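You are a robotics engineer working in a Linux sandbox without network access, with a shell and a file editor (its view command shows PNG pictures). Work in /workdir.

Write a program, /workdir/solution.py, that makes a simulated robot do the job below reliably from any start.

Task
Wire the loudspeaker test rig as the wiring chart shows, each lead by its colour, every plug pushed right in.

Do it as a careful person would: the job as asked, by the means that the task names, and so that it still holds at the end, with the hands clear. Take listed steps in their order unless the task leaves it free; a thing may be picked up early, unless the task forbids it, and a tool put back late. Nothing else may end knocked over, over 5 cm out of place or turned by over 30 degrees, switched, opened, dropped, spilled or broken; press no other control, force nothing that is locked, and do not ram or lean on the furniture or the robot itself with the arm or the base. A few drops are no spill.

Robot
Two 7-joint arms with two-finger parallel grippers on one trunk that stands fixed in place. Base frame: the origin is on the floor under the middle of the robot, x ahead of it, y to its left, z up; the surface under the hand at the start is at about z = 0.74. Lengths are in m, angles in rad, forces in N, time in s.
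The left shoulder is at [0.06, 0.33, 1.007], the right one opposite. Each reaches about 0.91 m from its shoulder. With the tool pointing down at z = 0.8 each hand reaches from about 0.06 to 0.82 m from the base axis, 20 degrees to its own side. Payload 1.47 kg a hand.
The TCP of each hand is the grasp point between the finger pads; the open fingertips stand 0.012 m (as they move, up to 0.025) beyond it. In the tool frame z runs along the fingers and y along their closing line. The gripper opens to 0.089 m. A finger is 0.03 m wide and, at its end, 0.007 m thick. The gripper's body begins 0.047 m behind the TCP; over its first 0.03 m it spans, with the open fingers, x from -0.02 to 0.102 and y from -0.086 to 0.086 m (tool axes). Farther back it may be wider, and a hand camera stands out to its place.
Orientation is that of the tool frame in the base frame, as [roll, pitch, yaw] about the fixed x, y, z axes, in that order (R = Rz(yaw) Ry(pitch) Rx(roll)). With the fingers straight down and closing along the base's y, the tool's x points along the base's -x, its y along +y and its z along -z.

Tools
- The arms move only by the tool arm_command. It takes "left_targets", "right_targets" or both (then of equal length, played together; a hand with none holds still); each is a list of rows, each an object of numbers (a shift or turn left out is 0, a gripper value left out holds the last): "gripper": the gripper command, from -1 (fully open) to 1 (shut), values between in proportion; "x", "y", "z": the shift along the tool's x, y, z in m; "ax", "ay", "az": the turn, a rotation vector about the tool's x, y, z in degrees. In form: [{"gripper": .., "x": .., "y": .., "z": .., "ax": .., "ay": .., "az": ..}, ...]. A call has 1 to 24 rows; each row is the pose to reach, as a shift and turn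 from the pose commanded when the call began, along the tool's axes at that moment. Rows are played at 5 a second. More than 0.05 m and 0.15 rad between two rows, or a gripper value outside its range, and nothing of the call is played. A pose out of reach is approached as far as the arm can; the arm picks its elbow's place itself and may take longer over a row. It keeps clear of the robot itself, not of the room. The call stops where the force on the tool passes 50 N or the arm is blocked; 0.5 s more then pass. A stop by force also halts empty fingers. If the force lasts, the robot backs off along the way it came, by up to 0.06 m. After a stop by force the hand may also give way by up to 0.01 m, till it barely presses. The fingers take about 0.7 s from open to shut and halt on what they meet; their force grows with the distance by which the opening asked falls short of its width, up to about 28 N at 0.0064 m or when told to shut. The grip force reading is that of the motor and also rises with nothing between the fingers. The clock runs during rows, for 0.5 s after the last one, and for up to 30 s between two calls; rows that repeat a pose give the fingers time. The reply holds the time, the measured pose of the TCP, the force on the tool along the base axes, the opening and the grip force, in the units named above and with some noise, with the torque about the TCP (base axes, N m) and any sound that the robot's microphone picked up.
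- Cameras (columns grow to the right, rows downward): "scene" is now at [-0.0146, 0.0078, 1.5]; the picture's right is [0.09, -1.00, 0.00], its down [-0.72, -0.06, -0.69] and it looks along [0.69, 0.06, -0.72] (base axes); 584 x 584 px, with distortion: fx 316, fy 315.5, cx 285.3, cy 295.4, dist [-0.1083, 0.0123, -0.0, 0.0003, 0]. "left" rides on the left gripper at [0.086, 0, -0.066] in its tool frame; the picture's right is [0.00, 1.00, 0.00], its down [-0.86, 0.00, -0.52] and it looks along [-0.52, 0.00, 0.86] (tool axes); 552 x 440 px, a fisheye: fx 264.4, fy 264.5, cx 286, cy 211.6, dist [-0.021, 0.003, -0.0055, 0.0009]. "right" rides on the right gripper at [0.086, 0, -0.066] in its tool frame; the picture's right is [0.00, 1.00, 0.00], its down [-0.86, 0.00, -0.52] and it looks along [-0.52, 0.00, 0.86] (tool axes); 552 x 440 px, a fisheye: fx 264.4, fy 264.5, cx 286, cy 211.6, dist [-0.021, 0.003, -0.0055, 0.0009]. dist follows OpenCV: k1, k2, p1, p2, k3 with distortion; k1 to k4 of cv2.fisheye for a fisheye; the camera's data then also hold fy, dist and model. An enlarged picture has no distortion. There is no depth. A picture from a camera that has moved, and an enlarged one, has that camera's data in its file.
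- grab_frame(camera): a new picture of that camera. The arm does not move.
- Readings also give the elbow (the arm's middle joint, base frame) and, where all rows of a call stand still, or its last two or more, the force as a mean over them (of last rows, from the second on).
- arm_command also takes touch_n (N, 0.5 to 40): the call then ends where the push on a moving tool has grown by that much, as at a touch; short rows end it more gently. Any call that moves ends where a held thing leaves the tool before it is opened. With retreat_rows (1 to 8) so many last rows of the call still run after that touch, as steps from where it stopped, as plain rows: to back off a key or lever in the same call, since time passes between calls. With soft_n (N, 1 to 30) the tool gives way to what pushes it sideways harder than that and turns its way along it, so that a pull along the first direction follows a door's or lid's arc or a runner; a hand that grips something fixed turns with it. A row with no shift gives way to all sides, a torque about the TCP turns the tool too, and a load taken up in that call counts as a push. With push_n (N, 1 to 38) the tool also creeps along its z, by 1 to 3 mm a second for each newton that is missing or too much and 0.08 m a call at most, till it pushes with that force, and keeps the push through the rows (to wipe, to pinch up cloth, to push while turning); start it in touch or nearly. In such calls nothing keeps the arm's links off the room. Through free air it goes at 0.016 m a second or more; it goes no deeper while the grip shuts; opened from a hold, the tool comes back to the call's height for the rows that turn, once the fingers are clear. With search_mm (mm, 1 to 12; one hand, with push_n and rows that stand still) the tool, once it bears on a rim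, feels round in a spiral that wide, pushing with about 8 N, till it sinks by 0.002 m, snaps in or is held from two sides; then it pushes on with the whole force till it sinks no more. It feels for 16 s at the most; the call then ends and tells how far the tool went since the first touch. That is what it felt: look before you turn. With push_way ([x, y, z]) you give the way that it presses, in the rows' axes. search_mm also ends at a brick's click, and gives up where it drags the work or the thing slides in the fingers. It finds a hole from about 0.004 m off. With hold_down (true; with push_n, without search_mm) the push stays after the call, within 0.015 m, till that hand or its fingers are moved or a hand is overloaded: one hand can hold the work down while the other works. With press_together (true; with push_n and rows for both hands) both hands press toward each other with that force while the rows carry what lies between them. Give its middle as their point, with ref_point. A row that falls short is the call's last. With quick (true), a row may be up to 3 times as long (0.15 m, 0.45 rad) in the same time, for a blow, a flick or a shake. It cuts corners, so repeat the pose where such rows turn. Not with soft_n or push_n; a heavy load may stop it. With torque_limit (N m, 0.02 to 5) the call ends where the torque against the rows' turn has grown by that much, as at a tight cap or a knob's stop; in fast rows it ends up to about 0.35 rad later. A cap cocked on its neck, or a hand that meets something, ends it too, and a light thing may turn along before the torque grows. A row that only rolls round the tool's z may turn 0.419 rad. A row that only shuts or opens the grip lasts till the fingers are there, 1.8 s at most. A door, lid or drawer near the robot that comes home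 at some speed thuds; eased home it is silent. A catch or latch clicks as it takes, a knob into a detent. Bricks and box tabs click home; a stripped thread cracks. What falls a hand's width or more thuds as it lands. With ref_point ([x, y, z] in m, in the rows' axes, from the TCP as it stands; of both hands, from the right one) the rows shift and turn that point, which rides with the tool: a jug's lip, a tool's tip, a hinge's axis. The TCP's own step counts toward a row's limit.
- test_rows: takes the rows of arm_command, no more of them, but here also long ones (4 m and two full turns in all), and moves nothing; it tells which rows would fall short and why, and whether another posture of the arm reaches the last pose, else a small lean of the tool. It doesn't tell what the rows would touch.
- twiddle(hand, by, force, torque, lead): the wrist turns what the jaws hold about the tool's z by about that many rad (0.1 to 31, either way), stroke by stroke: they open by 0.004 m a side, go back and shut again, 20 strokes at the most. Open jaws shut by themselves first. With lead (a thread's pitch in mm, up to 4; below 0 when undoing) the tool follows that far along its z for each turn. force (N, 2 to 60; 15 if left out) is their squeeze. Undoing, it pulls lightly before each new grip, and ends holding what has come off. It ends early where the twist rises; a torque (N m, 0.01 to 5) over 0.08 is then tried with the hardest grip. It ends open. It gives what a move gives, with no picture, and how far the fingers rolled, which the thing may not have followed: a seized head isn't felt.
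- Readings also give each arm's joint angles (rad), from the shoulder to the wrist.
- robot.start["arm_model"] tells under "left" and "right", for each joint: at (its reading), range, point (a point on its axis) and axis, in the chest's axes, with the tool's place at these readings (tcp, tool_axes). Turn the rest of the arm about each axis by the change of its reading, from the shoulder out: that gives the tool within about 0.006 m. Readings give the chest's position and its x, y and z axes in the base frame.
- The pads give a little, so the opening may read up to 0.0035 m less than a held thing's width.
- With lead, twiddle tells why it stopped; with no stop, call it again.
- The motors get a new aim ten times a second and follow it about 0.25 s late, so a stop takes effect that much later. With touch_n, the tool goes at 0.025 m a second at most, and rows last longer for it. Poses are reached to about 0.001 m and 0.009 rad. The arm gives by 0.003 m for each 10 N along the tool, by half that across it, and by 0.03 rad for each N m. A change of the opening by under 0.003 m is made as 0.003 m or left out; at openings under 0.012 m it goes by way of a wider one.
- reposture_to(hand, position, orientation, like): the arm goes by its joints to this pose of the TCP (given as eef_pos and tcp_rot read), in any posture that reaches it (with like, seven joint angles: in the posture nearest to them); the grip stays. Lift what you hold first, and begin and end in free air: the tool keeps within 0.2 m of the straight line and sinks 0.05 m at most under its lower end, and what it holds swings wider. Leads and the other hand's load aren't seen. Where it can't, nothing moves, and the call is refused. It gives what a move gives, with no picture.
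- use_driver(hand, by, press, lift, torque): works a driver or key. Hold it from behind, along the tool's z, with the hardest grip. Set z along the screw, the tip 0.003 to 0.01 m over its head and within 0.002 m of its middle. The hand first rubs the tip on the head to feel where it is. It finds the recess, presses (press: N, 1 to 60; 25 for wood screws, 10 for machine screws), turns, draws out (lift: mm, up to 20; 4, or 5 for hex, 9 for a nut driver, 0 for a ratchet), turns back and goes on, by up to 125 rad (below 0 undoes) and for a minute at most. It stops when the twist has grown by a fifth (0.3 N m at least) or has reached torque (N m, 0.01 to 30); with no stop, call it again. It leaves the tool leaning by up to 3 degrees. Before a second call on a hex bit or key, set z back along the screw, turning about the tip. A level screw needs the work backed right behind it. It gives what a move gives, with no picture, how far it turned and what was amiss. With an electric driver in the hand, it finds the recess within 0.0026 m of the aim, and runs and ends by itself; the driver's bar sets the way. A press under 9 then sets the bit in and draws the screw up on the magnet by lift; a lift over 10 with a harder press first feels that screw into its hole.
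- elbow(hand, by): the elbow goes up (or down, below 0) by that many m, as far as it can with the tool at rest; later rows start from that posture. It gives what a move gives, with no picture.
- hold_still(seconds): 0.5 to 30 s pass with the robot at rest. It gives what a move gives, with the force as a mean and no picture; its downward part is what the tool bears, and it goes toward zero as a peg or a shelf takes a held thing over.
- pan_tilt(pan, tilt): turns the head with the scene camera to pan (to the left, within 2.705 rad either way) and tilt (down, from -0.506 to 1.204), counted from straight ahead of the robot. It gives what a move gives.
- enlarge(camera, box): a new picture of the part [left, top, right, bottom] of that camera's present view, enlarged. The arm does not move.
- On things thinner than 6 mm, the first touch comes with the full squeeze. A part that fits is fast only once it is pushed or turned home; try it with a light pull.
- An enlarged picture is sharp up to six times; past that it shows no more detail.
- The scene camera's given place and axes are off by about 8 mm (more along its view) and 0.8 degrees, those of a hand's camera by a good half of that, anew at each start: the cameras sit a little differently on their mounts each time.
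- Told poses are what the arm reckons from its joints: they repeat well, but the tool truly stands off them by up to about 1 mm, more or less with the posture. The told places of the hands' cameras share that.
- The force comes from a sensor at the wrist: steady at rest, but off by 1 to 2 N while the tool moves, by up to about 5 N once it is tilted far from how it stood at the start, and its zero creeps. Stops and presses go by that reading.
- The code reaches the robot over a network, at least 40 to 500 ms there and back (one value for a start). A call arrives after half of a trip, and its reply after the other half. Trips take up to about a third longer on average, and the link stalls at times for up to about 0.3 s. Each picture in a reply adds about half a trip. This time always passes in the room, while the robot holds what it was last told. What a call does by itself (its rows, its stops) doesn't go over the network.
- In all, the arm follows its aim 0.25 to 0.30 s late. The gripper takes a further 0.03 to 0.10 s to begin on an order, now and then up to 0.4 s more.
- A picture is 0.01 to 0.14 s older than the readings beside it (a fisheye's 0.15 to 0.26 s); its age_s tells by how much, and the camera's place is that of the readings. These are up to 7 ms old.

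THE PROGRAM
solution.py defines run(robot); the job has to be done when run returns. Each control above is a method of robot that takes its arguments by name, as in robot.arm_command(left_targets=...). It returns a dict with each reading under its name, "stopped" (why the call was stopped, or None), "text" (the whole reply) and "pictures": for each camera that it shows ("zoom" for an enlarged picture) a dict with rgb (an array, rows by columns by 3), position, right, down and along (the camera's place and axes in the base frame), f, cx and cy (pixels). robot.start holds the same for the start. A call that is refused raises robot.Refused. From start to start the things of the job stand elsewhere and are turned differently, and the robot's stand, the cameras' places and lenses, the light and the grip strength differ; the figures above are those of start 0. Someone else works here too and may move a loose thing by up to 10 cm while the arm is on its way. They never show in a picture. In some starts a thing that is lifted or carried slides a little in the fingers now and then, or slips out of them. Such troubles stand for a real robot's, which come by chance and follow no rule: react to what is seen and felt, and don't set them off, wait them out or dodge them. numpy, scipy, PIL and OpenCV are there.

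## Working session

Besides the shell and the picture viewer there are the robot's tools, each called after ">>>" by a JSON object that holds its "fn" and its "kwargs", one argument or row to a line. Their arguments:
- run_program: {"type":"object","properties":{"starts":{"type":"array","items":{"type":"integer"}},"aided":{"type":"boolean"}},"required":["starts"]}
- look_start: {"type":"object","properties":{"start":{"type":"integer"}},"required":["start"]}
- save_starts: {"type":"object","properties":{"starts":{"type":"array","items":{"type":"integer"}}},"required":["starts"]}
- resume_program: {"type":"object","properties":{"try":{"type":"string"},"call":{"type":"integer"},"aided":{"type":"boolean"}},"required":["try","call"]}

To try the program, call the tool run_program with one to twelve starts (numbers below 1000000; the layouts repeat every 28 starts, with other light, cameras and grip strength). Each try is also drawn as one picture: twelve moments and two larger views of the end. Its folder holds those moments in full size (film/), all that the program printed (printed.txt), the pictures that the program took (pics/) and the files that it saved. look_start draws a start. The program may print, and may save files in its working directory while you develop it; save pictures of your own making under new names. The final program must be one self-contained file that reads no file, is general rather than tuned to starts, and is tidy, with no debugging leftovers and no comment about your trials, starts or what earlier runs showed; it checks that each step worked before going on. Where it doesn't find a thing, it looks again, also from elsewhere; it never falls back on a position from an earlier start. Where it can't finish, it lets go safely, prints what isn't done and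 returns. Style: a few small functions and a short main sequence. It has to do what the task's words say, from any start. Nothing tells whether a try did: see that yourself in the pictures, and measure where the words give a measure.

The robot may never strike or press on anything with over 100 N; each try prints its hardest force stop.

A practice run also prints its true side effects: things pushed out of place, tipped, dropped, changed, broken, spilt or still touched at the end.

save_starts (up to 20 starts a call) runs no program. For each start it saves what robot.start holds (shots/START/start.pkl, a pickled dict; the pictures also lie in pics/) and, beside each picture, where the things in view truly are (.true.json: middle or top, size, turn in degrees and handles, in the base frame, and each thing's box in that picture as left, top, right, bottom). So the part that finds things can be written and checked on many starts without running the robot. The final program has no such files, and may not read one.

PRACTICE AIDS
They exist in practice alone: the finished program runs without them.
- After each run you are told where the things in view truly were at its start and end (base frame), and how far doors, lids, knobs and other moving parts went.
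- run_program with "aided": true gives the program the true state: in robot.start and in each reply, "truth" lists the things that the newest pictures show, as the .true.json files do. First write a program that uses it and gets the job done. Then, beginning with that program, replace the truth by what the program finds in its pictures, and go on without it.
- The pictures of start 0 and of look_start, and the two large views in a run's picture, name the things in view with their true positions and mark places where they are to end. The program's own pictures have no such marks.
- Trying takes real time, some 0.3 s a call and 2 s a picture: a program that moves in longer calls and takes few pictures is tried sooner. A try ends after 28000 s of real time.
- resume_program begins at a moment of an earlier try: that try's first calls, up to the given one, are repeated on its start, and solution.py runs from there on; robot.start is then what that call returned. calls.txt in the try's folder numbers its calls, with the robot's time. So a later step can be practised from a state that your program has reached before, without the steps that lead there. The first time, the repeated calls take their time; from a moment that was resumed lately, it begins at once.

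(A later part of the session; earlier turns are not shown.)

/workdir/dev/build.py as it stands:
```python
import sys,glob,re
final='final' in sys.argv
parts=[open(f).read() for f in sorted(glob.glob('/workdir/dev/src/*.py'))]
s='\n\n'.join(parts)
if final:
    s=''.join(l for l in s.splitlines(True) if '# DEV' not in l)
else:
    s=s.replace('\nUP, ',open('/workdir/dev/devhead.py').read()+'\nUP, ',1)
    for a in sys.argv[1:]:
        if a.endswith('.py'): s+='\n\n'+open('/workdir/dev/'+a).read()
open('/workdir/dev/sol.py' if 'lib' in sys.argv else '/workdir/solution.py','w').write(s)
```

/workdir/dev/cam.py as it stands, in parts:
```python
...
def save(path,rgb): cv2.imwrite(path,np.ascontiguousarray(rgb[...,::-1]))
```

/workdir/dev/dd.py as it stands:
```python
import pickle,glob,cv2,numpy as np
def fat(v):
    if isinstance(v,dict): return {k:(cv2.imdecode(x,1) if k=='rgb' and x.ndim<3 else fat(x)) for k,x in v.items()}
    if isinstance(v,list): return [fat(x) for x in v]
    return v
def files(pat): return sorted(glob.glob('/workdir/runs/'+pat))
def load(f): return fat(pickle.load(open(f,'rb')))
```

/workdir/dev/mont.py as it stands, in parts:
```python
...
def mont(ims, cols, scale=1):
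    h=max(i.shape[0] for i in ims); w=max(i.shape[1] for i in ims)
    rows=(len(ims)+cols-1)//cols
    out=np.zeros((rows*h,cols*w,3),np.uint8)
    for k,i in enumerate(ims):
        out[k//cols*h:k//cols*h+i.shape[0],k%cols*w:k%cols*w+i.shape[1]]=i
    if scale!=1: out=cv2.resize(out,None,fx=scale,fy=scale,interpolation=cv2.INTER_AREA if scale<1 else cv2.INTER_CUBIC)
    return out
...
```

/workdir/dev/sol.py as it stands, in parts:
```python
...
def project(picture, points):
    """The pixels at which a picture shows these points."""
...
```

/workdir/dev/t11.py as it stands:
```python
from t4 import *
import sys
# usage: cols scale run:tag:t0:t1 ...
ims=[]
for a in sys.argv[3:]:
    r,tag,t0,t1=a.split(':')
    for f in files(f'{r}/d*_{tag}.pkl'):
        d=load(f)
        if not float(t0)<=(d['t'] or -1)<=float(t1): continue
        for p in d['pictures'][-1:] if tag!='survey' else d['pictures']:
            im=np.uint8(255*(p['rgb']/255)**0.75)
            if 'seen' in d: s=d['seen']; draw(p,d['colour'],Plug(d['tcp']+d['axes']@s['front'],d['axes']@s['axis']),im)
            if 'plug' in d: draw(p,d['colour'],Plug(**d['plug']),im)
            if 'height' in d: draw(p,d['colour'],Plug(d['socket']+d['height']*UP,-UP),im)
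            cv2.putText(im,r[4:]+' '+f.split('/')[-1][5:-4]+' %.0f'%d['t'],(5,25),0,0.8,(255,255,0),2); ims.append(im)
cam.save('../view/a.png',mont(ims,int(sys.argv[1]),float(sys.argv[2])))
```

```bash
cd /workdir/dev; python3 sum.py '075_start247' | cut -c1-300; awk '/#37[0-9] /,/#474 /' ../runs/075_start247/log.txt | cut -c1-170 | head -120
```

```text
== 075_start247

#28 green [29 122] s1 tow [-78 156 140]>[250 142] L0.69 h173 d0 H-15 | a0.8 l13.6 r0.89 e0.7/12.1T SHF-0.8/32.3 S-0.4/0.74 T0.0
#68 green [247 120] s5 tow [-9 0 100] L0.6 h7 d5 H-15 | a0.75 l16.6 r0.9 e4.1/10.2F SHT-1.0/34.3 S-0.8/0.74 T0.0
#113 white [117 94] s0 roll-006 tow [-78 156 200]>[236 141] L0.66 h170 d2 H-15 | a0.73 l13.5 r0.62 e-0.8/7.4F SHT-1.0/32.1 S-1.2/0.65 T0.0
#151 white [249 143] s2 tow [-56 0 100] L0.72 h42 d13 H-15 | a0.72 l13.2 r0.9 e0.6/7.7F SHT-1.1/33.4 S-0.4/0.75 T0.0
#191 red [93 167] s8>[486 190] L0.7 h-176 d0 H15 | a0.82 l11.9 r0.85 e0.7/15.7F SHT-1.1/33.9 S-0.2/0.77 T0.0
#239 yellow [21 207] s3>[350 169] L0.74 h-180 d0 H-15 | a0.79 l12.9 r0.91 e2.6/9.2F SHT-1.1/36.5 S0.0/0.77 T0.0
#279 yellow [355 181] s9 tow [0 0 100] L0.7 h55 d4 H15 | a0.76 l15.3 r0.84 e2.5/9.6F SHT-1.7/36.6 S-0.8/0.74 T0.0
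#326 blue [45 237] s7>[438 226] L0.69 h180 d0 H0 | a0.85 l12.7 r0.94 e1.7/28.3T SHF-1.1/35.2 S0.0/0.77 T0.0
#375 blue [414 215] s10 tow [-11 0 100] L0.72 h98 d0 H15 | a0.8 l12.4 r0.93 e0.7/17.9F SHF1.1/33.4 S3.4/0.81 T4.0 SHT1.0/35.3 S4.0/0.74 T4.0 SHF0.6/40. S3.6/0.73 T4.0 SHF0.3/40.4 S3.4/0.6 T4.0 #470 TROUBLE the blue plug is not right in its socket
#474 purple [21 267] s4>[344 210] L0.67 h180 d0 H-15 | a0.77 l13.3 r0.91 e0.6/7.3F SHT2.2/32.6 S0.4/0.57 T SHF-1.1/38.2 S0.2/0.73 T
#526 purple [364 212] s6 tow [-92 0 100] L0.65 h63 d0 H0 | a0.79 l13.2 r0.93 e0.4/13.4T SHF-1.2/36.7 S-0.6/0.74 T #571 TROUBLE no plug lay within reach DOWN2.9 pull clear left 0.014 [-45. 15. 0.] [-0.
#586 red [471 217] s11 roll006 tow [-34 0 100] L0.68 h89 d7 H15 | a0.81 l12.7 r0.88 #599 NOTE sweep | a0.79 l12.6 r0.93 e1.9/19.6F SHT-1.3/33.2 S0.0/0.76 T0.0 #641 END [0, 1, 2, 3, 4, 5, 6, 7, 8, 9, 11]
[591.1 #370 c73]   standing blue 0.0 0.77
[591.1 #370 c73]   truth [0.0]
[594.7 #371 c73]    move left 12 off [0.8 0.5 0.1] q [ 0.45  0.27 -0.23  1.56  0.06  1.32 -1.35] elbow [0.18 0.28 1.27] unforeseen 0.03 near 0.0
[594.7 #371 c73]   plan 0.01 0 of 1  {}
[596.7 #375 c74]   found purple 0.92 [433. 267.] 0
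[596.7 #375 c74]   found purple 0.89 [ 21. 267.] -180
[596.7 #375 c74]   found red 0.99 [512. 207.] 79
[596.7 #375 c74]   found blue 0.97 [414. 215.] 101
[596.7 #375 c75]   jobs [(0.0, 'b', 414, 10, 0.0, ''), (1.0, 'b', 414, 10, 0.0, ''), (2.0, 'b', 414, 10, 0.0, ''), (4.1, 'r', 512, 11, 0.12, ''), (5.1, 'r', 512, 11, 0.12
[596.7 #375 c76]   plan 0.33 9 of 96  {}
[596.7 #375 c76] >> blue [414. 215.] socket 10   tow [-11.  -0. 100.] trail 
[602.4 #376 c76]    move left 6 off [-0.7 -0.1 -0.6] q [ 0.45  0.62 -0.32  1.48 -0.03  1.14 -1.18] elbow [0.26 0.25 1.22] unforeseen 0.02 near 0.0
[604.3 #378 c76]    move left 3 off [ 0.1 -0.9  0.5] q [ 0.35  0.88 -0.29  1.13  0.01  1.23 -1.22] elbow [0.31 0.26 1.15] unforeseen 0.01 near 0.1
[604.3 #379 c76]   located 0.72 [414.923  213.113    7.1239] head 98 dip 0 moved [ 0.6546 -1.6179 -0.8761]
[604.3 #379 c77]   plan 0.31 9 of 16  {}
[606.8 #380 c77]    move left 2 off [-0.5  0.4  0.1] q [ 0.35  0.87 -0.28  1.16 -0.01  1.2  -1.28] elbow [0.31 0.25 1.16] unforeseen 0.0 near 0.0
[606.8 #380 c77]   way heading 15 bend 0.3
[610.2 #382 c77]    move left 4 off [ 0.3  0.6 -0.2] q [ 0.34  0.95 -0.26  1.18 -0.    1.1  -1.26] elbow [0.32 0.25 1.14] unforeseen 0.02 near 0.0
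[612.0 #383 c77]   down False high -0.7 [-1.7  0.3  3.8]
[613.2 #384 c77]   gripped 0.014 27.4 [-0.2  0.5  3.3]
[616.4 #385 c77]    move left 12 off [-0.7  0.6 -1.7] q [ 0.31  0.56 -0.2   1.46  0.32  1.02 -1.09] elbow [0.25 0.28 1.23] unforeseen 0.04 near 0.0
[619.3 #386 c77]    move left 11 off [ 0.3 -1.3 -0.5] q [-0.22  0.84  0.31  1.56  1.44  1.07 -2.35] elbow [0.31 0.37 1.17] unforeseen 0.03 near 0.0
[620.7 #387 c77]    move left 3 off [-0.1  0.5  0.2] q [-0.16  0.88  0.32  1.51  1.45  1.01 -2.33] elbow [0.32 0.35 1.16] unforeseen 0.01 near 0.0
[620.7 #388 c77]   aim 0.8 [-17.8   0.6  24.8] lean 12.4 moved [ 0.6  0.6 -0.4] ring 0.93 [-0.1  0. ] 0.014
[623.1 #389 c77]    move left 3 off [ 0.  -0.1  0.1] q [-0.17  0.93  0.32  1.48  1.45  1.03 -2.36] elbow [0.32 0.36 1.14] unforeseen 0.01 near 0.0
[624.3 #390 c77]    sight -4 [ 0.2 -0.5 -0.5] [0.2 0.  0.3]
[625.4 #391 c77]    sight -2 [-0.   0.7  0.3] [0.1 0.  0.1]
[626.6 #392 c77]    sight 0 [0.5 0.5 1.2] [-1.3  1.7  2.8]
[627.8 #393 c77]    press 22.3 [1.3 1.1 0.4] None
[629.0 #394 c77]    press 20.6 [1.3 0.3 0.4] None
[630.2 #395 c77]    press 18.3 [-2.4  1.1  3.3] None
[631.3 #396 c77]    press 17.3 [-1.1  0.4  4.8] None
[632.5 #397 c77]    press 13.7 [-0.3 -0.2  3.5] None
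[633.7 #398 c77]    press 11.9 [0.6 0.  4.7] None
[634.8 #399 c77]    press 10.9 [-2.3  0.9  7.9] None
[636.0 #400 c77]    press 10.1 [-2.5  1.8 11.2] None
[636.0 #400 c77]    lead [ 1.2 -1.8  6.8]
[637.2 #401 c77]    eased [0.7 0.6 2.9]
[637.2 #401 c77]   enter touch 0.7 depth 17.9 False [-2.5  1.8 11.2]
[640.5 #403 c77]    move left 4 off [-0.1 -0.8 -0.3] q [-0.15  0.92  0.33  1.48  1.46  1.   -2.34] elbow [0.32 0.35 1.14] unforeseen 0.01 near 0.0
[642.1 #404 c77]    relief 3 0.0064 [0.3 0.4 0.1]
[643.2 #405 c77]    press 21.5 [-0.8  0.5  6.1] None
[644.4 #406 c77]    press 21.4 [-2.9  2.3 12.4] None
[645.6 #407 c77]    press 20.4 [-0.3  0.9 15.2] None
[646.8 #408 c77]    press 14.1 [-0.6  0.2 12.7] None
[647.9 #409 c77]    press 12.3 [-1.8  1.4 17.1] None
[649.1 #410 c77]    press 12.2 [-2.6  1.4 20.9] None
[650.3 #411 c77]    press 12.4 [-1.4  1.4 24.1] None
[651.5 #412 c77]    press 12.3 [-1.2  0.8 27.2] None
[652.7 #413 c77]    press 11.2 [-1.9  1.2 30.1] None
[653.9 #414 c77]    press 8.2 [ 1.1 -0.3 29.2] None
[655.1 #415 c77]    press 8.1 [-2.7  1.1 33.4] None
[655.1 #415 c77]    lead [ 5.8 -3.9 29.1]
[656.2 #416 c77]    eased [ 0.4 -0.6  5.1]
[656.2 #416 c77]   shoulder False 0.0064 1.1 [-2.7  1.1 33.4]
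[659.4 #418 c77]    move left 4 off [-0.   1.3 -4. ] q [-0.24  0.9   0.31  1.55  1.41  1.07 -2.38] elbow [0.32 0.38 1.15] unforeseen 0.01 near 0.1
[659.4 #419 c77]   standing blue 3.4 0.81
[659.4 #419 c77]   truth [4.0]
[661.6 #420 c77]    move left 5 off [-0.7 -0.6 -0.2] q [-0.16  0.95  0.35  1.48  1.45  0.99 -2.36] elbow [0.33 0.36 1.14] unforeseen 0.01 near 0.0
[662.8 #421 c77]    move left 2 off [ 0.7  0.1 -0.1] q [-0.16  0.95  0.34  1.47  1.44  0.99 -2.36] elbow [0.33 0.35 1.14] unforeseen 0.0 near 0.0
[664.2 #422 c77]    relief 3 0.0072 [ 0.3 -0.1  0. ]
[665.4 #423 c77]    press 11.0 [-1.6  0.9  4.6] None
[666.6 #424 c77]    press 11.0 [-3.1  1.8 10.5] None
[667.8 #425 c77]    press 9.3 [-1.5  0.8 14. ] None
[669.0 #426 c77]    press 9.3 [-3.5  1.8 19.8] None
[670.1 #427 c77]    press 9.1 [-0.6  1.1 23.5] None
[671.3 #428 c77]    press 9.0 [-2.5  1.4 27.4] None
[672.5 #429 c77]    press 8.4 [-0.8  0.8 29.9] None
[673.7 #430 c77]    press 8.2 [-1.3  0.9 32.4] None
[674.9 #431 c77]    press 8.0 [-1.4  0.5 35.3] snap
[674.9 #431 c77]    lead [ 6.3 -4.3 32.5]
[676.1 #432 c77]    eased [ 0.3 -0.9  4.5]
[676.1 #432 c77]   shoulder True 0.0072 1.0 [-1.4  0.5 35.3]
[679.3 #434 c77]    move left 4 off [-1.   0.7 -3.5] q [-0.25  0.9   0.32  1.56  1.41  1.06 -2.38] elbow [0.32 0.38 1.15] unforeseen 0.01 near 0.1
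[679.3 #435 c77]   standing blue 4.0 0.74
[679.3 #435 c77]   truth [4.0]
[681.7 #436 c77]    move left 5 off [-0.3  0.2 -0.2] q [-0.17  0.95  0.36  1.47  1.44  0.99 -2.36] elbow [0.33 0.36 1.14] unforeseen 0.0 near 0.0
[683.1 #437 c77]    relief 3 0.0072 [1.3 0.8 0.1]
[684.2 #438 c77]    press 11.8 [-3.2  2.8  6.8] None
[685.4 #439 c77]    press 11.7 [-1.7  2.  11.9] None
[686.6 #440 c77]    press 10.0 [-2.5  2.1 16.3] None
[687.8 #441 c77]    press 9.9 [-1.4  1.4 20.9] None
[689.0 #442 c77]    press 9.8 [-1.8  1.3 26.3] None
[690.3 #443 c77]    press 9.1 [-1.   1.1 28.7] None
[691.5 #444 c77]    press 8.2 [-1.4  1.5 30.9] None
[692.7 #445 c77]    press 8.1 [-1.9  1.2 33.7] None
[693.8 #446 c77]    press 7.3 [-0.7  0.7 36.2] None
[695.1 #447 c77]    press 7.6 [-2.   1.4 40. ] None
[695.1 #447 c77]    lead [ 6.6 -6.8 35. ]
[696.3 #448 c77]    eased [-1.3  2.2  7.7]
[697.6 #449 c77]    eased [ 1.5 -0.3  3.8]
[697.6 #449 c77]   shoulder False 0.0072 0.6 [-2.   1.4 40. ]
[700.8 #451 c77]    move left 4 off [-1.3  1.4 -3.7] q [-0.26  0.9   0.34  1.56  1.4   1.05 -2.38] elbow [0.32 0.38 1.15] unforeseen 0.01 near 0.1
[700.8 #452 c77]   standing blue 3.6 0.73
[700.8 #452 c77]   truth [4.0]
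[702.9 #453 c77]    move left 5 off [-0.  -0.2  0.2] q [-0.18  0.96  0.37  1.46  1.42  0.99 -2.36] elbow [0.33 0.36 1.13] unforeseen 0.01 near 0.0
[704.3 #454 c77]    relief 3 0.0072 [ 0.3 -0.1  0.1]
[705.6 #455 c77]    press 12.0 [-1.6  1.1  6.3] None
[706.8 #456 c78]    press 11.8 [-3.2  2.2 12.7] None
[708.0 #457 c78]    press 10.5 [-2.1  1.  16.3] None
[709.1 #458 c78]    press 10.4 [-1.6  1.  21.1] None
[710.3 #459 c78]    press 10.2 [-2.5  2.1 27.4] None
[711.5 #460 c78]    press 10.0 [-1.7  0.8 29. ] None
[712.6 #461 c78]    press 8.3 [-1.8  0.8 31.4] None
[713.9 #462 c78]    press 8.2 [ 0.2  0.  33.2] None
[715.0 #463 c78]    press 6.8 [-1.4  0.8 36. ] None
[716.2 #464 c78]    press 7.3 [-2.7  1.3 40.4] None
[716.2 #464 c78]    lead [ 7.3 -4.3 34.5]
[717.4 #465 c78]    eased [-0.6  0.8  7.5]
[718.6 #466 c78]    eased [ 0.8 -0.1  4.6]
[718.6 #466 c78]   shoulder False 0.0072 0.3 [-2.7  1.3 40.4]
[722.2 #468 c78]    move left 4 off [-1.   1.6 -2.8] q [-0.27  0.9   0.35  1.55  1.38  1.05 -2.38] elbow [0.32 0.38 1.15] unforeseen 0.01 near 0.1
[722.2 #469 c78]   standing blue 3.4 0.6
[722.2 #469 c78]   truth [4.0]
[726.0 #470 c78]    move left 13 off [ 0.1 -0.5  0.1] q [ 0.32  0.26 -0.06  1.56  0.02  1.31 -1.32] elbow [0.18 0.29 1.28] unforeseen 0.02 near 0.0
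[726.0 #470 c78] TROUBLE the blue plug is not right in its socket
[726.0 #470 c78]   plan 0.01 0 of 1  {}
[727.6 #474 c78]   found purple 0.92 [433. 267.] 0
```

```bash
cd /workdir/dev; python3 t11.py 3 0.7 075_start247:aim:615:625 075_start247:seat:650:725 075_start247:end:0:2000
```

```text
(no output)
```

View /workdir/view/a.png

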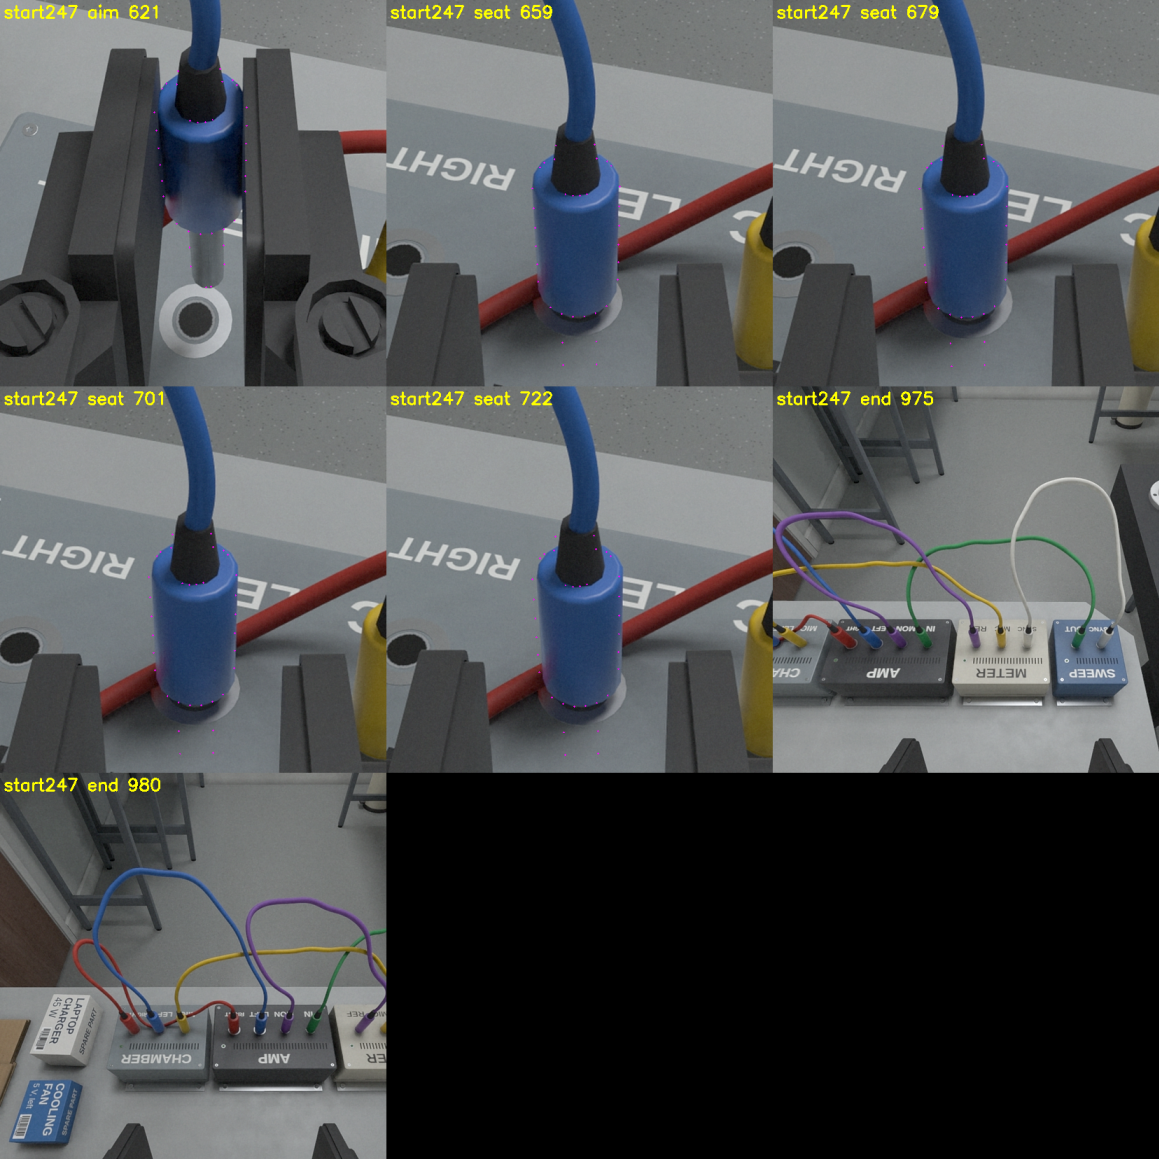

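```bash
cd /workdir/dev; python3 t11.py 4 0.55 075_start224:aim:80:210 075_start224:aim:420:540
```

```text
(no output)
```

View /workdir/view/a.png

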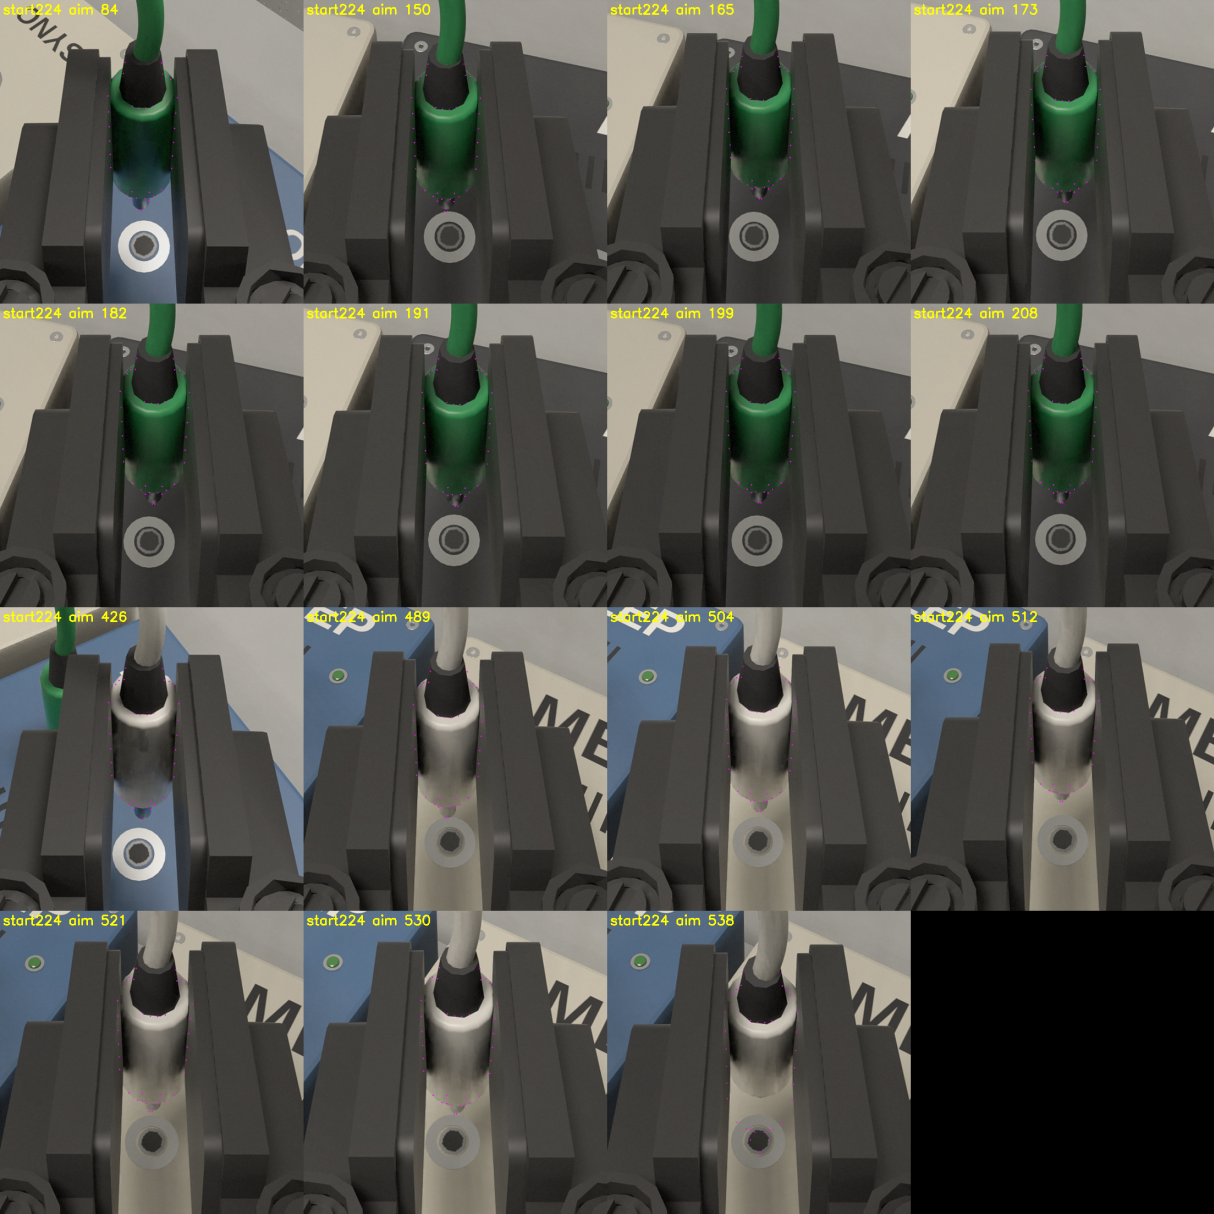

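```bash
cd /workdir/dev; head -45 ../runs/075_start224/log.txt | cut -c1-260; grep -h "adjust" ../runs/075_start242/log.txt | cut -c1-220; grep -h "   aim" ../runs/075_start242/log.txt | cut -c1-150
```

```text
[None #0 c4]   plan 0.07 0 of 7  {}
[7.3 #1 c4]    move left 13 off [-0.5 -0.2  0.3] q [ 0.38 -0.46 -0.73  1.88 -0.3   1.61 -2.25] elbow [-0.02  0.4   1.29] unforeseen 0.02 near 0.0
[7.3 #1 c4]   plan 0.01 0 of 4  {}
[8.3 #2 c4]    move right 2 off [ 0.3  0.1 -0.1] q [ 1.34 -0.67 -0.98  2.18 -0.55  1.4  -2.57] elbow [ 0.07 -0.49  1.26] unforeseen 0.0 near 0.0
[8.3 #2 c5]   plan 0.67 0 of 1 swing {}
[14.7 #3 c5]    swing right off [ 0.438  -0.0229  0.    ] q [ 1.1   0.59 -1.06  1.39  0.51  1.46  2.44] dq [-0.02 -0.01  0.03 -0.   -0.02 -0.    0.01] elbow [ 0.18 -0.18  1.24]
[14.7 #3 c5]   plan 0.02 0 of 1  {}
[14.7 #6 c5] row 0.8400087853638506 [ 0.004  0.    -0.008  0.002]
[14.7 #6 c6] adjust [5, 6, 6] [-0.   0.5 -0.8  0.1 -1.5 -0.9] [ 0.3632 -0.0539  0.7856 -0.7839] [0.0488 0.0811 0.2288]
[14.7 #6 c6]   plan 1.99 38 of 45  {}
[17.5 #7 c6]    move right 2 off [-0.2  0.2 -0.2] q [ 1.11  0.58 -1.06  1.4   0.51  1.45  2.42] elbow [ 0.18 -0.19  1.24] unforeseen 0.01 near 0.0
[19.3 #8 c6]    move right 6 off [-0.1 -0.7 -0.3] q [ 1.65  0.33 -1.37  2.22  0.43  0.89  2.77] elbow [ 0.1  -0.22  1.28] unforeseen 0.02 near 0.1
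[19.3 #9 c7] adjust [5, 6, 6, 4] [-2.3 -0.4 -1.1  6.7 -1.8 -1. ] [ 0.3628 -0.0575  0.7857 -0.784 ] [0.0412 0.109  0.2298]
[22.4 #10 c7]    move right 6 off [0.4 0.8 0. ] q [ 1.09  0.56 -1.03  1.41  0.48  1.44  2.42] elbow [ 0.18 -0.19  1.24] unforeseen 0.01 near 0.0
[22.4 #10 c7]   plan 1.01 18 of 45  {25: 0.2}
[25.3 #11 c7]    move right 11 off [ 0.3 -0.5  0. ] q [ 1.06  1.3  -0.85  0.88 -0.01  2.1   2.25] elbow [ 0.24 -0.09  1.05] unforeseen 0.01 near 0.2
[25.3 #12 c8] adjust [5, 6, 6, 4, 3] [-2.1 -0.8 -1.3  7.7 -3.3  1.1] [ 0.3625 -0.0575  0.7856 -0.7866] [0.0502 0.1113 0.2931]
[29.4 #13 c8]    move right 11 off [ 0.5 -0.5 -0.5] q [ 1.08  0.56 -1.02  1.41  0.48  1.44  2.42] elbow [ 0.18 -0.19  1.24] unforeseen 0.02 near 0.0
[29.4 #13 c8]   plan 1.59 19 of 45  {25: 0.5}
[32.6 #14 c8]    move right 11 off [0.6 0.3 0.5] q [ 0.87  1.39 -0.9   0.71 -0.04  2.07  2.14] elbow [ 0.28 -0.13  1.03] unforeseen 0.02 near 0.5
[32.6 #15 c9] adjust [5, 6, 6, 4, 3, 4] [-3.4 -0.8 -0.3  8.8 -0.1 -1.3] [ 0.3627 -0.0586  0.7848 -0.7826] [0.0745 0.2872 0.7947]
[37.0 #16 c9]    move right 11 off [-0.  -0.6 -0.2] q [ 1.09  0.56 -1.03  1.42  0.48  1.43  2.42] elbow [ 0.18 -0.19  1.24] unforeseen 0.04 near 0.0
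[37.0 #16 c10]   plan 0.02 0 of 45  {}
[40.0 #17 c10]    move right 11 off [ 0.2  0.4 -0.4] q [ 0.72  0.52 -0.8   1.79  0.44  1.01  0.89] elbow [ 0.22 -0.24  1.24] unforeseen 0.01 near 0.0
[40.0 #18 c11] adjust [5, 6, 6, 4, 3, 4, 4] [-2.6 -1.4 -1.1  6.1 -0.2 -0.9] [ 0.3621 -0.0581  0.7851 -0.7829] [0.0733 0.2854 0.8245]
[44.5 #19 c11]    move right 11 off [ 0.2  0.9 -0.6] q [ 1.1   0.56 -1.03  1.42  0.47  1.43  2.42] elbow [ 0.18 -0.19  1.24] unforeseen 0.01 near 0.0
[44.5 #19 c12] adjust [5, 6, 6, 4, 3, 4, 4] [-2.6 -1.4 -1.1  6.1 -0.2 -0.9] [ 0.3621 -0.0581  0.7851 -0.7829] [0.0708 0.277  0.8423]
[44.5 #20 c12]   plan 0.24 0 of 1 swing {}
[47.0 #21 c12]    swing right off [-0.3485  0.3712  0.1691] q [ 0.85  0.42 -0.64  1.44  0.26  1.37  2.55] dq [-0.02 -0.01  0.02  0.   -0.01 -0.    0.01] elbow [ 0.19 -0.23  1.26]
[47.0 #21 c12]   plan 0.05 0 of 1  {}
[49.2 #22 c12]    move right 8 off [ 0.2 -0.4 -0.2] q [ 0.91 -0.02 -0.59  2.19  0.96  0.39  1.87] elbow [ 0.11 -0.32  1.3 ] unforeseen 0.02 near 0.0
[51.5 #24 c12]    move right 8 off [-0.   0.6  0.6] q [ 0.82  0.42 -0.6   1.43  0.24  1.37  2.56] elbow [ 0.19 -0.24  1.26] unforeseen 0.01 near 0.0
[51.5 #24 c13] chart [0.81 0.46 0.71 0.64 0.71 0.75 0.8  0.77 0.75 0.63 0.58 0.63] [0.1   0.358 0.192 0.192]
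[51.5 #24 c13] {'green': [1, 5], 'white': [0, 2], 'yellow': [3, 9], 'purple': [4, 6], 'red': [8, 11], 'blue': [7, 10]} STATE right [-0.0026003793752595373, -0.0013999479002830024, -0.0010845922881912752, 0.00608285279271081, -0.00017626629245118814, -0.0009359
[51.5 #27 c13]   found green 0.85 [ 61. 111.] 180
[51.5 #27 c13]   found green 0.75 [471. 109.] 0
[51.5 #27 c14]   found white 0.99 [ 47. 149.] 180
[51.5 #27 c14]   found white 0.98 [455. 141.] 0
[51.5 #27 c14]   found yellow 0.98 [ 21. 207.] 180
[51.5 #27 c14]   found yellow 0.94 [433. 207.] 0
[51.5 #27 c15]   found purple 0.96 [-39. 318.] 169
[51.5 #27 c15]   found purple 0.93 [371. 266.] -11
[51.5 #27 c15]   found red 0.98 [457. 177.] 0
[51.5 #27 c15]   found red 0.97 [ 45. 177.] 180
[51.5 #27 c15]   found blue 0.97 [ 97. 245.] 180
[9.9 #6 c6] adjust [8, 9, 5] [ 0.5  0.7 -0.8 -0.4 -0.8 -0.5] [ 0.2646 -0.1522  0.7853 -0.7872] [0.1314 0.4353 0.5729]
[15.6 #9 c7] adjust [8, 9, 5, 4] [-1.7 -6.7 -5.2  3.7 -0.1 -1.8] [ 0.2586 -0.161   0.7854 -0.7857] [0.1155 0.4147 0.576 ]
[25.2 #13 c9] adjust [8, 9, 5, 4, 4] [-1.6 -7.5 -5.4  1.2  0.6 -1.4] [ 0.2583 -0.1608  0.7852 -0.7855] [0.0887 0.3745 0.6976]
[32.7 #16 c11] adjust [8, 9, 5, 4, 4, 4] [-1.6 -7.8 -5.5  0.2  1.1 -1.1] [ 0.2581 -0.1607  0.7852 -0.7854] [0.096  0.3448 0.7784]
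[40.3 #19 c13] adjust [8, 9, 5, 4, 4, 4, 4] [-1.1 -8.1 -5.7 -1.6  1.3 -0.8] [ 0.258  -0.1602  0.7855 -0.7855] [0.1    0.373  0.7178]
[45.3 #20 c14] adjust [8, 9, 5, 4, 4, 4, 4] [-1.1 -8.1 -5.7 -1.5  1.3 -0.8] [ 0.258  -0.1602  0.7855 -0.7855] [0.1028 0.377  0.7113]
[85.0 #39 c28]   aim 0.73 [-22.3  -0.7  27.7] lean 11.2 moved [-4.3 -0.7  0.4] ring 0.84 [-0.   0.1] 0.012
[161.6 #86 c41]   aim 0.7 [-17.9   0.4  23.7] lean 12.1 moved [-0.1  0.4 -0.3] ring 0.92 [-0.6 -0.9] 0.012
[230.1 #130 c52]   aim 0.67 [-22.1  -0.4  27.9] lean 11.5 moved [-4.3 -0.4  0.5] ring 0.6 [-0.6 -0.3] 0.012
[305.5 #178 c62]   aim 0.57 [-17.6   0.8  29.6] lean 19.2 moved [0.8 0.8 2.1] ring 0.93 [-0.4 -1.3] 0.012
[315.8 #188 c63]   aim 0.62 [-19.9   0.9  27. ] lean 10.0 moved [-2.2  0.1 -2.6] ring 0.85 [-0.3 -1.4] 0.012
[382.5 #231 c72]   aim 0.78 [-24.1  -0.5  27.1] lean 10.9 moved [-5.4 -0.5  0.5] ring 0.61 [-0.   0.2] 0.014
[452.9 #283 c80]   aim 0.71 [-22.2  -0.7  27.9] lean 10.4 moved [-4.3 -0.7 -0. ] ring 0.89 [0.2 0.4] 0.014
[521.5 #335 c87]   aim 0.72 [-23.2  -0.5  28.2] lean 11.6 moved [-4.4 -0.5  0.5] ring 0.95 [-0.1 -0.1] 0.012
[577.0 #376 c93]   aim 0.72 [-22.   -0.6  29.5] lean 11.9 moved [-3.9 -0.6  0.4] ring 0.96 [-0.1  0. ] 0.012
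[638.2 #422 c98]   aim 0.79 [-23.6  -0.2  27. ] lean 10.8 moved [-4.2 -0.2  0.2] ring 0.61 [0.2 0.1] 0.014
[702.7 #474 c102]   aim 0.72 [-22.8  -0.5  26.7] lean 10.6 moved [-3.3 -0.5 -0. ] ring 0.88 [0.3 0.5] 0.0136
[768.3 #526 c106]   aim 0.73 [-23.9   0.1  28.3] lean 11.6 moved [-5.3  0.1  0.7] ring 0.94 [-0.3  0.1] 0.012
[824.6 #572 c108]   aim 0.76 [-21.3  -0.   27.5] lean 11.0 moved [-3.2 -0.  -0.1] ring 0.97 [-0.4  0.2] 0.012
```

```bash
cd /workdir/dev; cat t4.py | head -60; cat devhead.py; cat t41.py
```

```text
from dd import *
from sol import *
import cam,time
from mont import mont
def truth(things,col):
    T=[t for t in things if t['name'].startswith(col)]
    if not T: return []
    ends=np.array([t for t in T if 'lead' in t['name']][0]['corners']); out=[]
    for t in T:
        if 'plug' in t['name']:
            c=np.array(t['centre']); e=ends[np.argmin(np.linalg.norm(ends-c,axis=1))]; a=unit(c-e); L=t['size'][2]
            out.append(Plug(c+a*(0.038-L/2),a))
    return out
def cast_of(p,rig):
    g=plane(rig.at([0,0.1,-0.046]),*rig.axes.T[:2],np.arange(0,.4,.005),np.arange(0,.15,.005))
    c=np.median(sample(p['rgb'],project(p,g)).reshape(-1,3),0); return c/c.mean()
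def draw(p,col,pl,im):
    pts,nr,parts=outline(KINDS[col],pl.front[None],pl.axis[None],p['position'])
    for u in project(p,pts[0]): cv2.circle(im,tuple(np.rint(u*16).astype(int).tolist()),14,(255,0,255),-1,shift=4)
if __name__=='__main__':
  ims=[]
  for n in (0,1,8,12,15,20):
    d=load(files(f'010_start{n}/d*home.pkl')[0]); rig=Rig(d['origin'],d['heading']); cast=cast_of(d['pictures'][3],rig)
    P=[dict(p,cast=cast) for p in d['pictures'][:3]]
    print('start',n)
    for col in KINDS:
        t=time.time(); F=peaks(*spot_plugs(P,col,rig.at([0.235,0.17,-0.039]),rig.axes,(0.62,0.26)),0.15); T=truth(d['things'],col)
        print(' ',col.ljust(6),' '.join('%.2f(%s)'%(s,'%.0f'%(min(np.linalg.norm(p.front-q.front) for q in T)*1000) if T else '?') for s,p in F),end=' |')
        for f in files(f'010_start{n}/d*close.pkl'):
            C=[dict(p,cast=cast) for p in load(f)['pictures']]
            for s,pl in F[:2]:
                if C and all(within(p,pl.front,40) and within(p,pl.front-0.038*pl.axis,20) for p in C):
                    sc,q=fit_plug(C,col,pl); tr=min(T,key=lambda t:np.linalg.norm(t.front-q.front)) if T else q
                    print(' %.2f'%sc,((q.front-tr.front)*1000).round(1),'z%.1f'%(q.front[2]*1000-740),'dip%.0f'%np.degrees(-q.axis[2]),end='')
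                    im=C[1]['rgb'].copy(); draw(C[1],col,q,im); u=project(C[1],q.front-0.012*q.axis); ims.append(cv2.getRectSubPix(im,(160,260),tuple(u)))
        print()
  cam.save('../view/a.png',mont(ims,10))

import pickle, time, os
np.set_printoptions(precision=4, suppress=True, linewidth=200)
_log = open('log.txt', 'w') if __name__ != 'sol' else None
_dump = []
NOW = {}
def log(*a):
    print('[%s #%s c%.0f]' % (NOW.get('t'), NOW.get('n'), time.process_time()), *a, file=_log, flush=True)
def dump(tag, **kw):
    if _log is None: return
    def slim(v):
        if isinstance(v, dict): return {k: (cv2.imencode('.png', x)[1] if k == 'rgb' else slim(x)) for k, x in v.items() if k not in ('maps',)}
        if isinstance(v, list): return [slim(x) for x in v]
        if hasattr(v, '_asdict'): return dict(v._asdict())
        return v
    _dump.append(1)
    pickle.dump(slim(dict(kw, t=NOW.get('t'), truth=NOW.get('truth'))), open('d%03d_%s.pkl' % (len(_dump), tag), 'wb'))
class Spy:
    def __init__(s, robot): s._r = robot; NOW['n'] = 0
    def __getattr__(s, name):
        f = getattr(s._r, name)
        if name in ('start', 'Refused'): return f
        def call(**kw):
            NOW['n'] += 1
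            r = f(**kw)
            NOW['t'] = r.get('time_s', NOW.get('t')); NOW['truth'] = r.get('truth')
            odd = {k: v for k, v in r.items() if v is not None and not k.startswith(('left_', 'right_', 'chest', 'head', 'time', 'text', 'truth', 'pictures', 'taken', 'left joints', 'right joints', 'hardest', 'stops so far'))}
            odd = {k: str(v)[:90] for k, v in odd.items() if 'as was asked' not in str(v) and k != 'heard' or k == 'heard' and v != 'snap'}
            if odd and name not in ('enlarge', 'grab_frame'): log('   !', name, odd)
            return r
        return call
from t4 import *
import sys,re,glob
rows=[]
for r in sorted(sum([glob.glob('../runs/'+a) for a in sys.argv[1:]],[])):
    m=re.search(r'STATE (\S+) (\[.*?\]) (\[.*?\]) (\[.*?\]) (\S+)',open(r+'/log.txt').read())
    if not m: continue
    rig=Rig(eval(m[4]),float(m[5]))
    for f in sorted(glob.glob(r+'/d*_aim.pkl')):
        d=load(f); p=d['pictures'][0]; k=np.linalg.norm(rig.sockets-d['socket'],axis=1).argmin()
        rows.append((20-12*crossed(p,rig,k,d['tcp']+d['axes']@d['seen']['front']),r[8:],d['t'],d['colour'],f))
rows.sort(); print(len(rows)); ims=[]
for x in rows:
    if x[0]<14.9:
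        print('%.1f'%x[0],*x[1:4],end='; ')
        if x[0]>7: im=np.uint8(255*(load(x[4])['pictures'][-1]['rgb']/255)**0.75); cv2.putText(im,'%s %.0f %.1f'%(x[1][-3:],x[2],x[0]),(5,35),0,1.2,(255,255,0),2); ims.append(im)
cam.save('../view/a.png',mont(ims[:21],7,0.45))
```

```bash
cd /workdir/dev; python3 build.py lib; cat > t42.py <<'E'
from t4 import *
import sys
ims=[]
for a in sys.argv[1:]:
    r,t=a.split(':')
    for f in files(f'{r}/d*_aim.pkl'):
        d=load(f)
        if abs(d['t']-float(t))>1.5: continue
        p=d['pictures'][-1]; im=np.uint8(255*(p['rgb']/255)**0.6)
        pts=np.array([[x,y,z] for x in (-0.015,0.015) for y in (-0.013,-0.006,0.006,0.013) for z in np.arange(-0.01,0.025,0.003)])
        for u in project(p,d['tcp']+pts@d['axes'].T): cv2.circle(im,tuple(np.rint(u).astype(int).tolist()),2,(255,0,255),-1)
        u=project(p,d['socket']); cv2.circle(im,tuple(np.rint(u).astype(int).tolist()),3,(255,255,0),-1)
        print(d['t'],((p['position']-d['tcp'])@d['axes']*1000).round(1),(np.array([p['right'],p['down'],p['along']])@d['axes']).round(3).tolist(),p['f'],p['cx'],p['cy'],p.get('age_s'))
        ims.append(im)
cam.save('../view/a.png',mont(ims,2,1.0))
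E
python3 t42.py 075_start224:84 075_start224:150 075_start224:426 075_start224:489
```

```text
83.7 [ 87.5  -1.7 -66.4] [[-0.0, 1.0, 0.0], [-0.859, -0.0, -0.512], [-0.512, -0.001, 0.859]] 1237.4 241.1 -81.5 0.248
149.8 [ 87.4  -3.1 -66.7] [[0.002, 1.0, 0.002], [-0.859, 0.002, -0.511], [-0.512, -0.001, 0.859]] 1243.0 240.9 -96.4 0.233
425.6 [ 87.4  -1.7 -66.6] [[-0.001, 1.0, -0.0], [-0.86, -0.001, -0.511], [-0.511, -0.0, 0.86]] 1264.7 243.2 -88.4 0.253
489.4 [ 87.6  -3.8 -66.3] [[0.002, 1.0, -0.0], [-0.859, 0.002, -0.511], [-0.511, 0.001, 0.859]] 1245.8 243.7 -91.6 0.227
```

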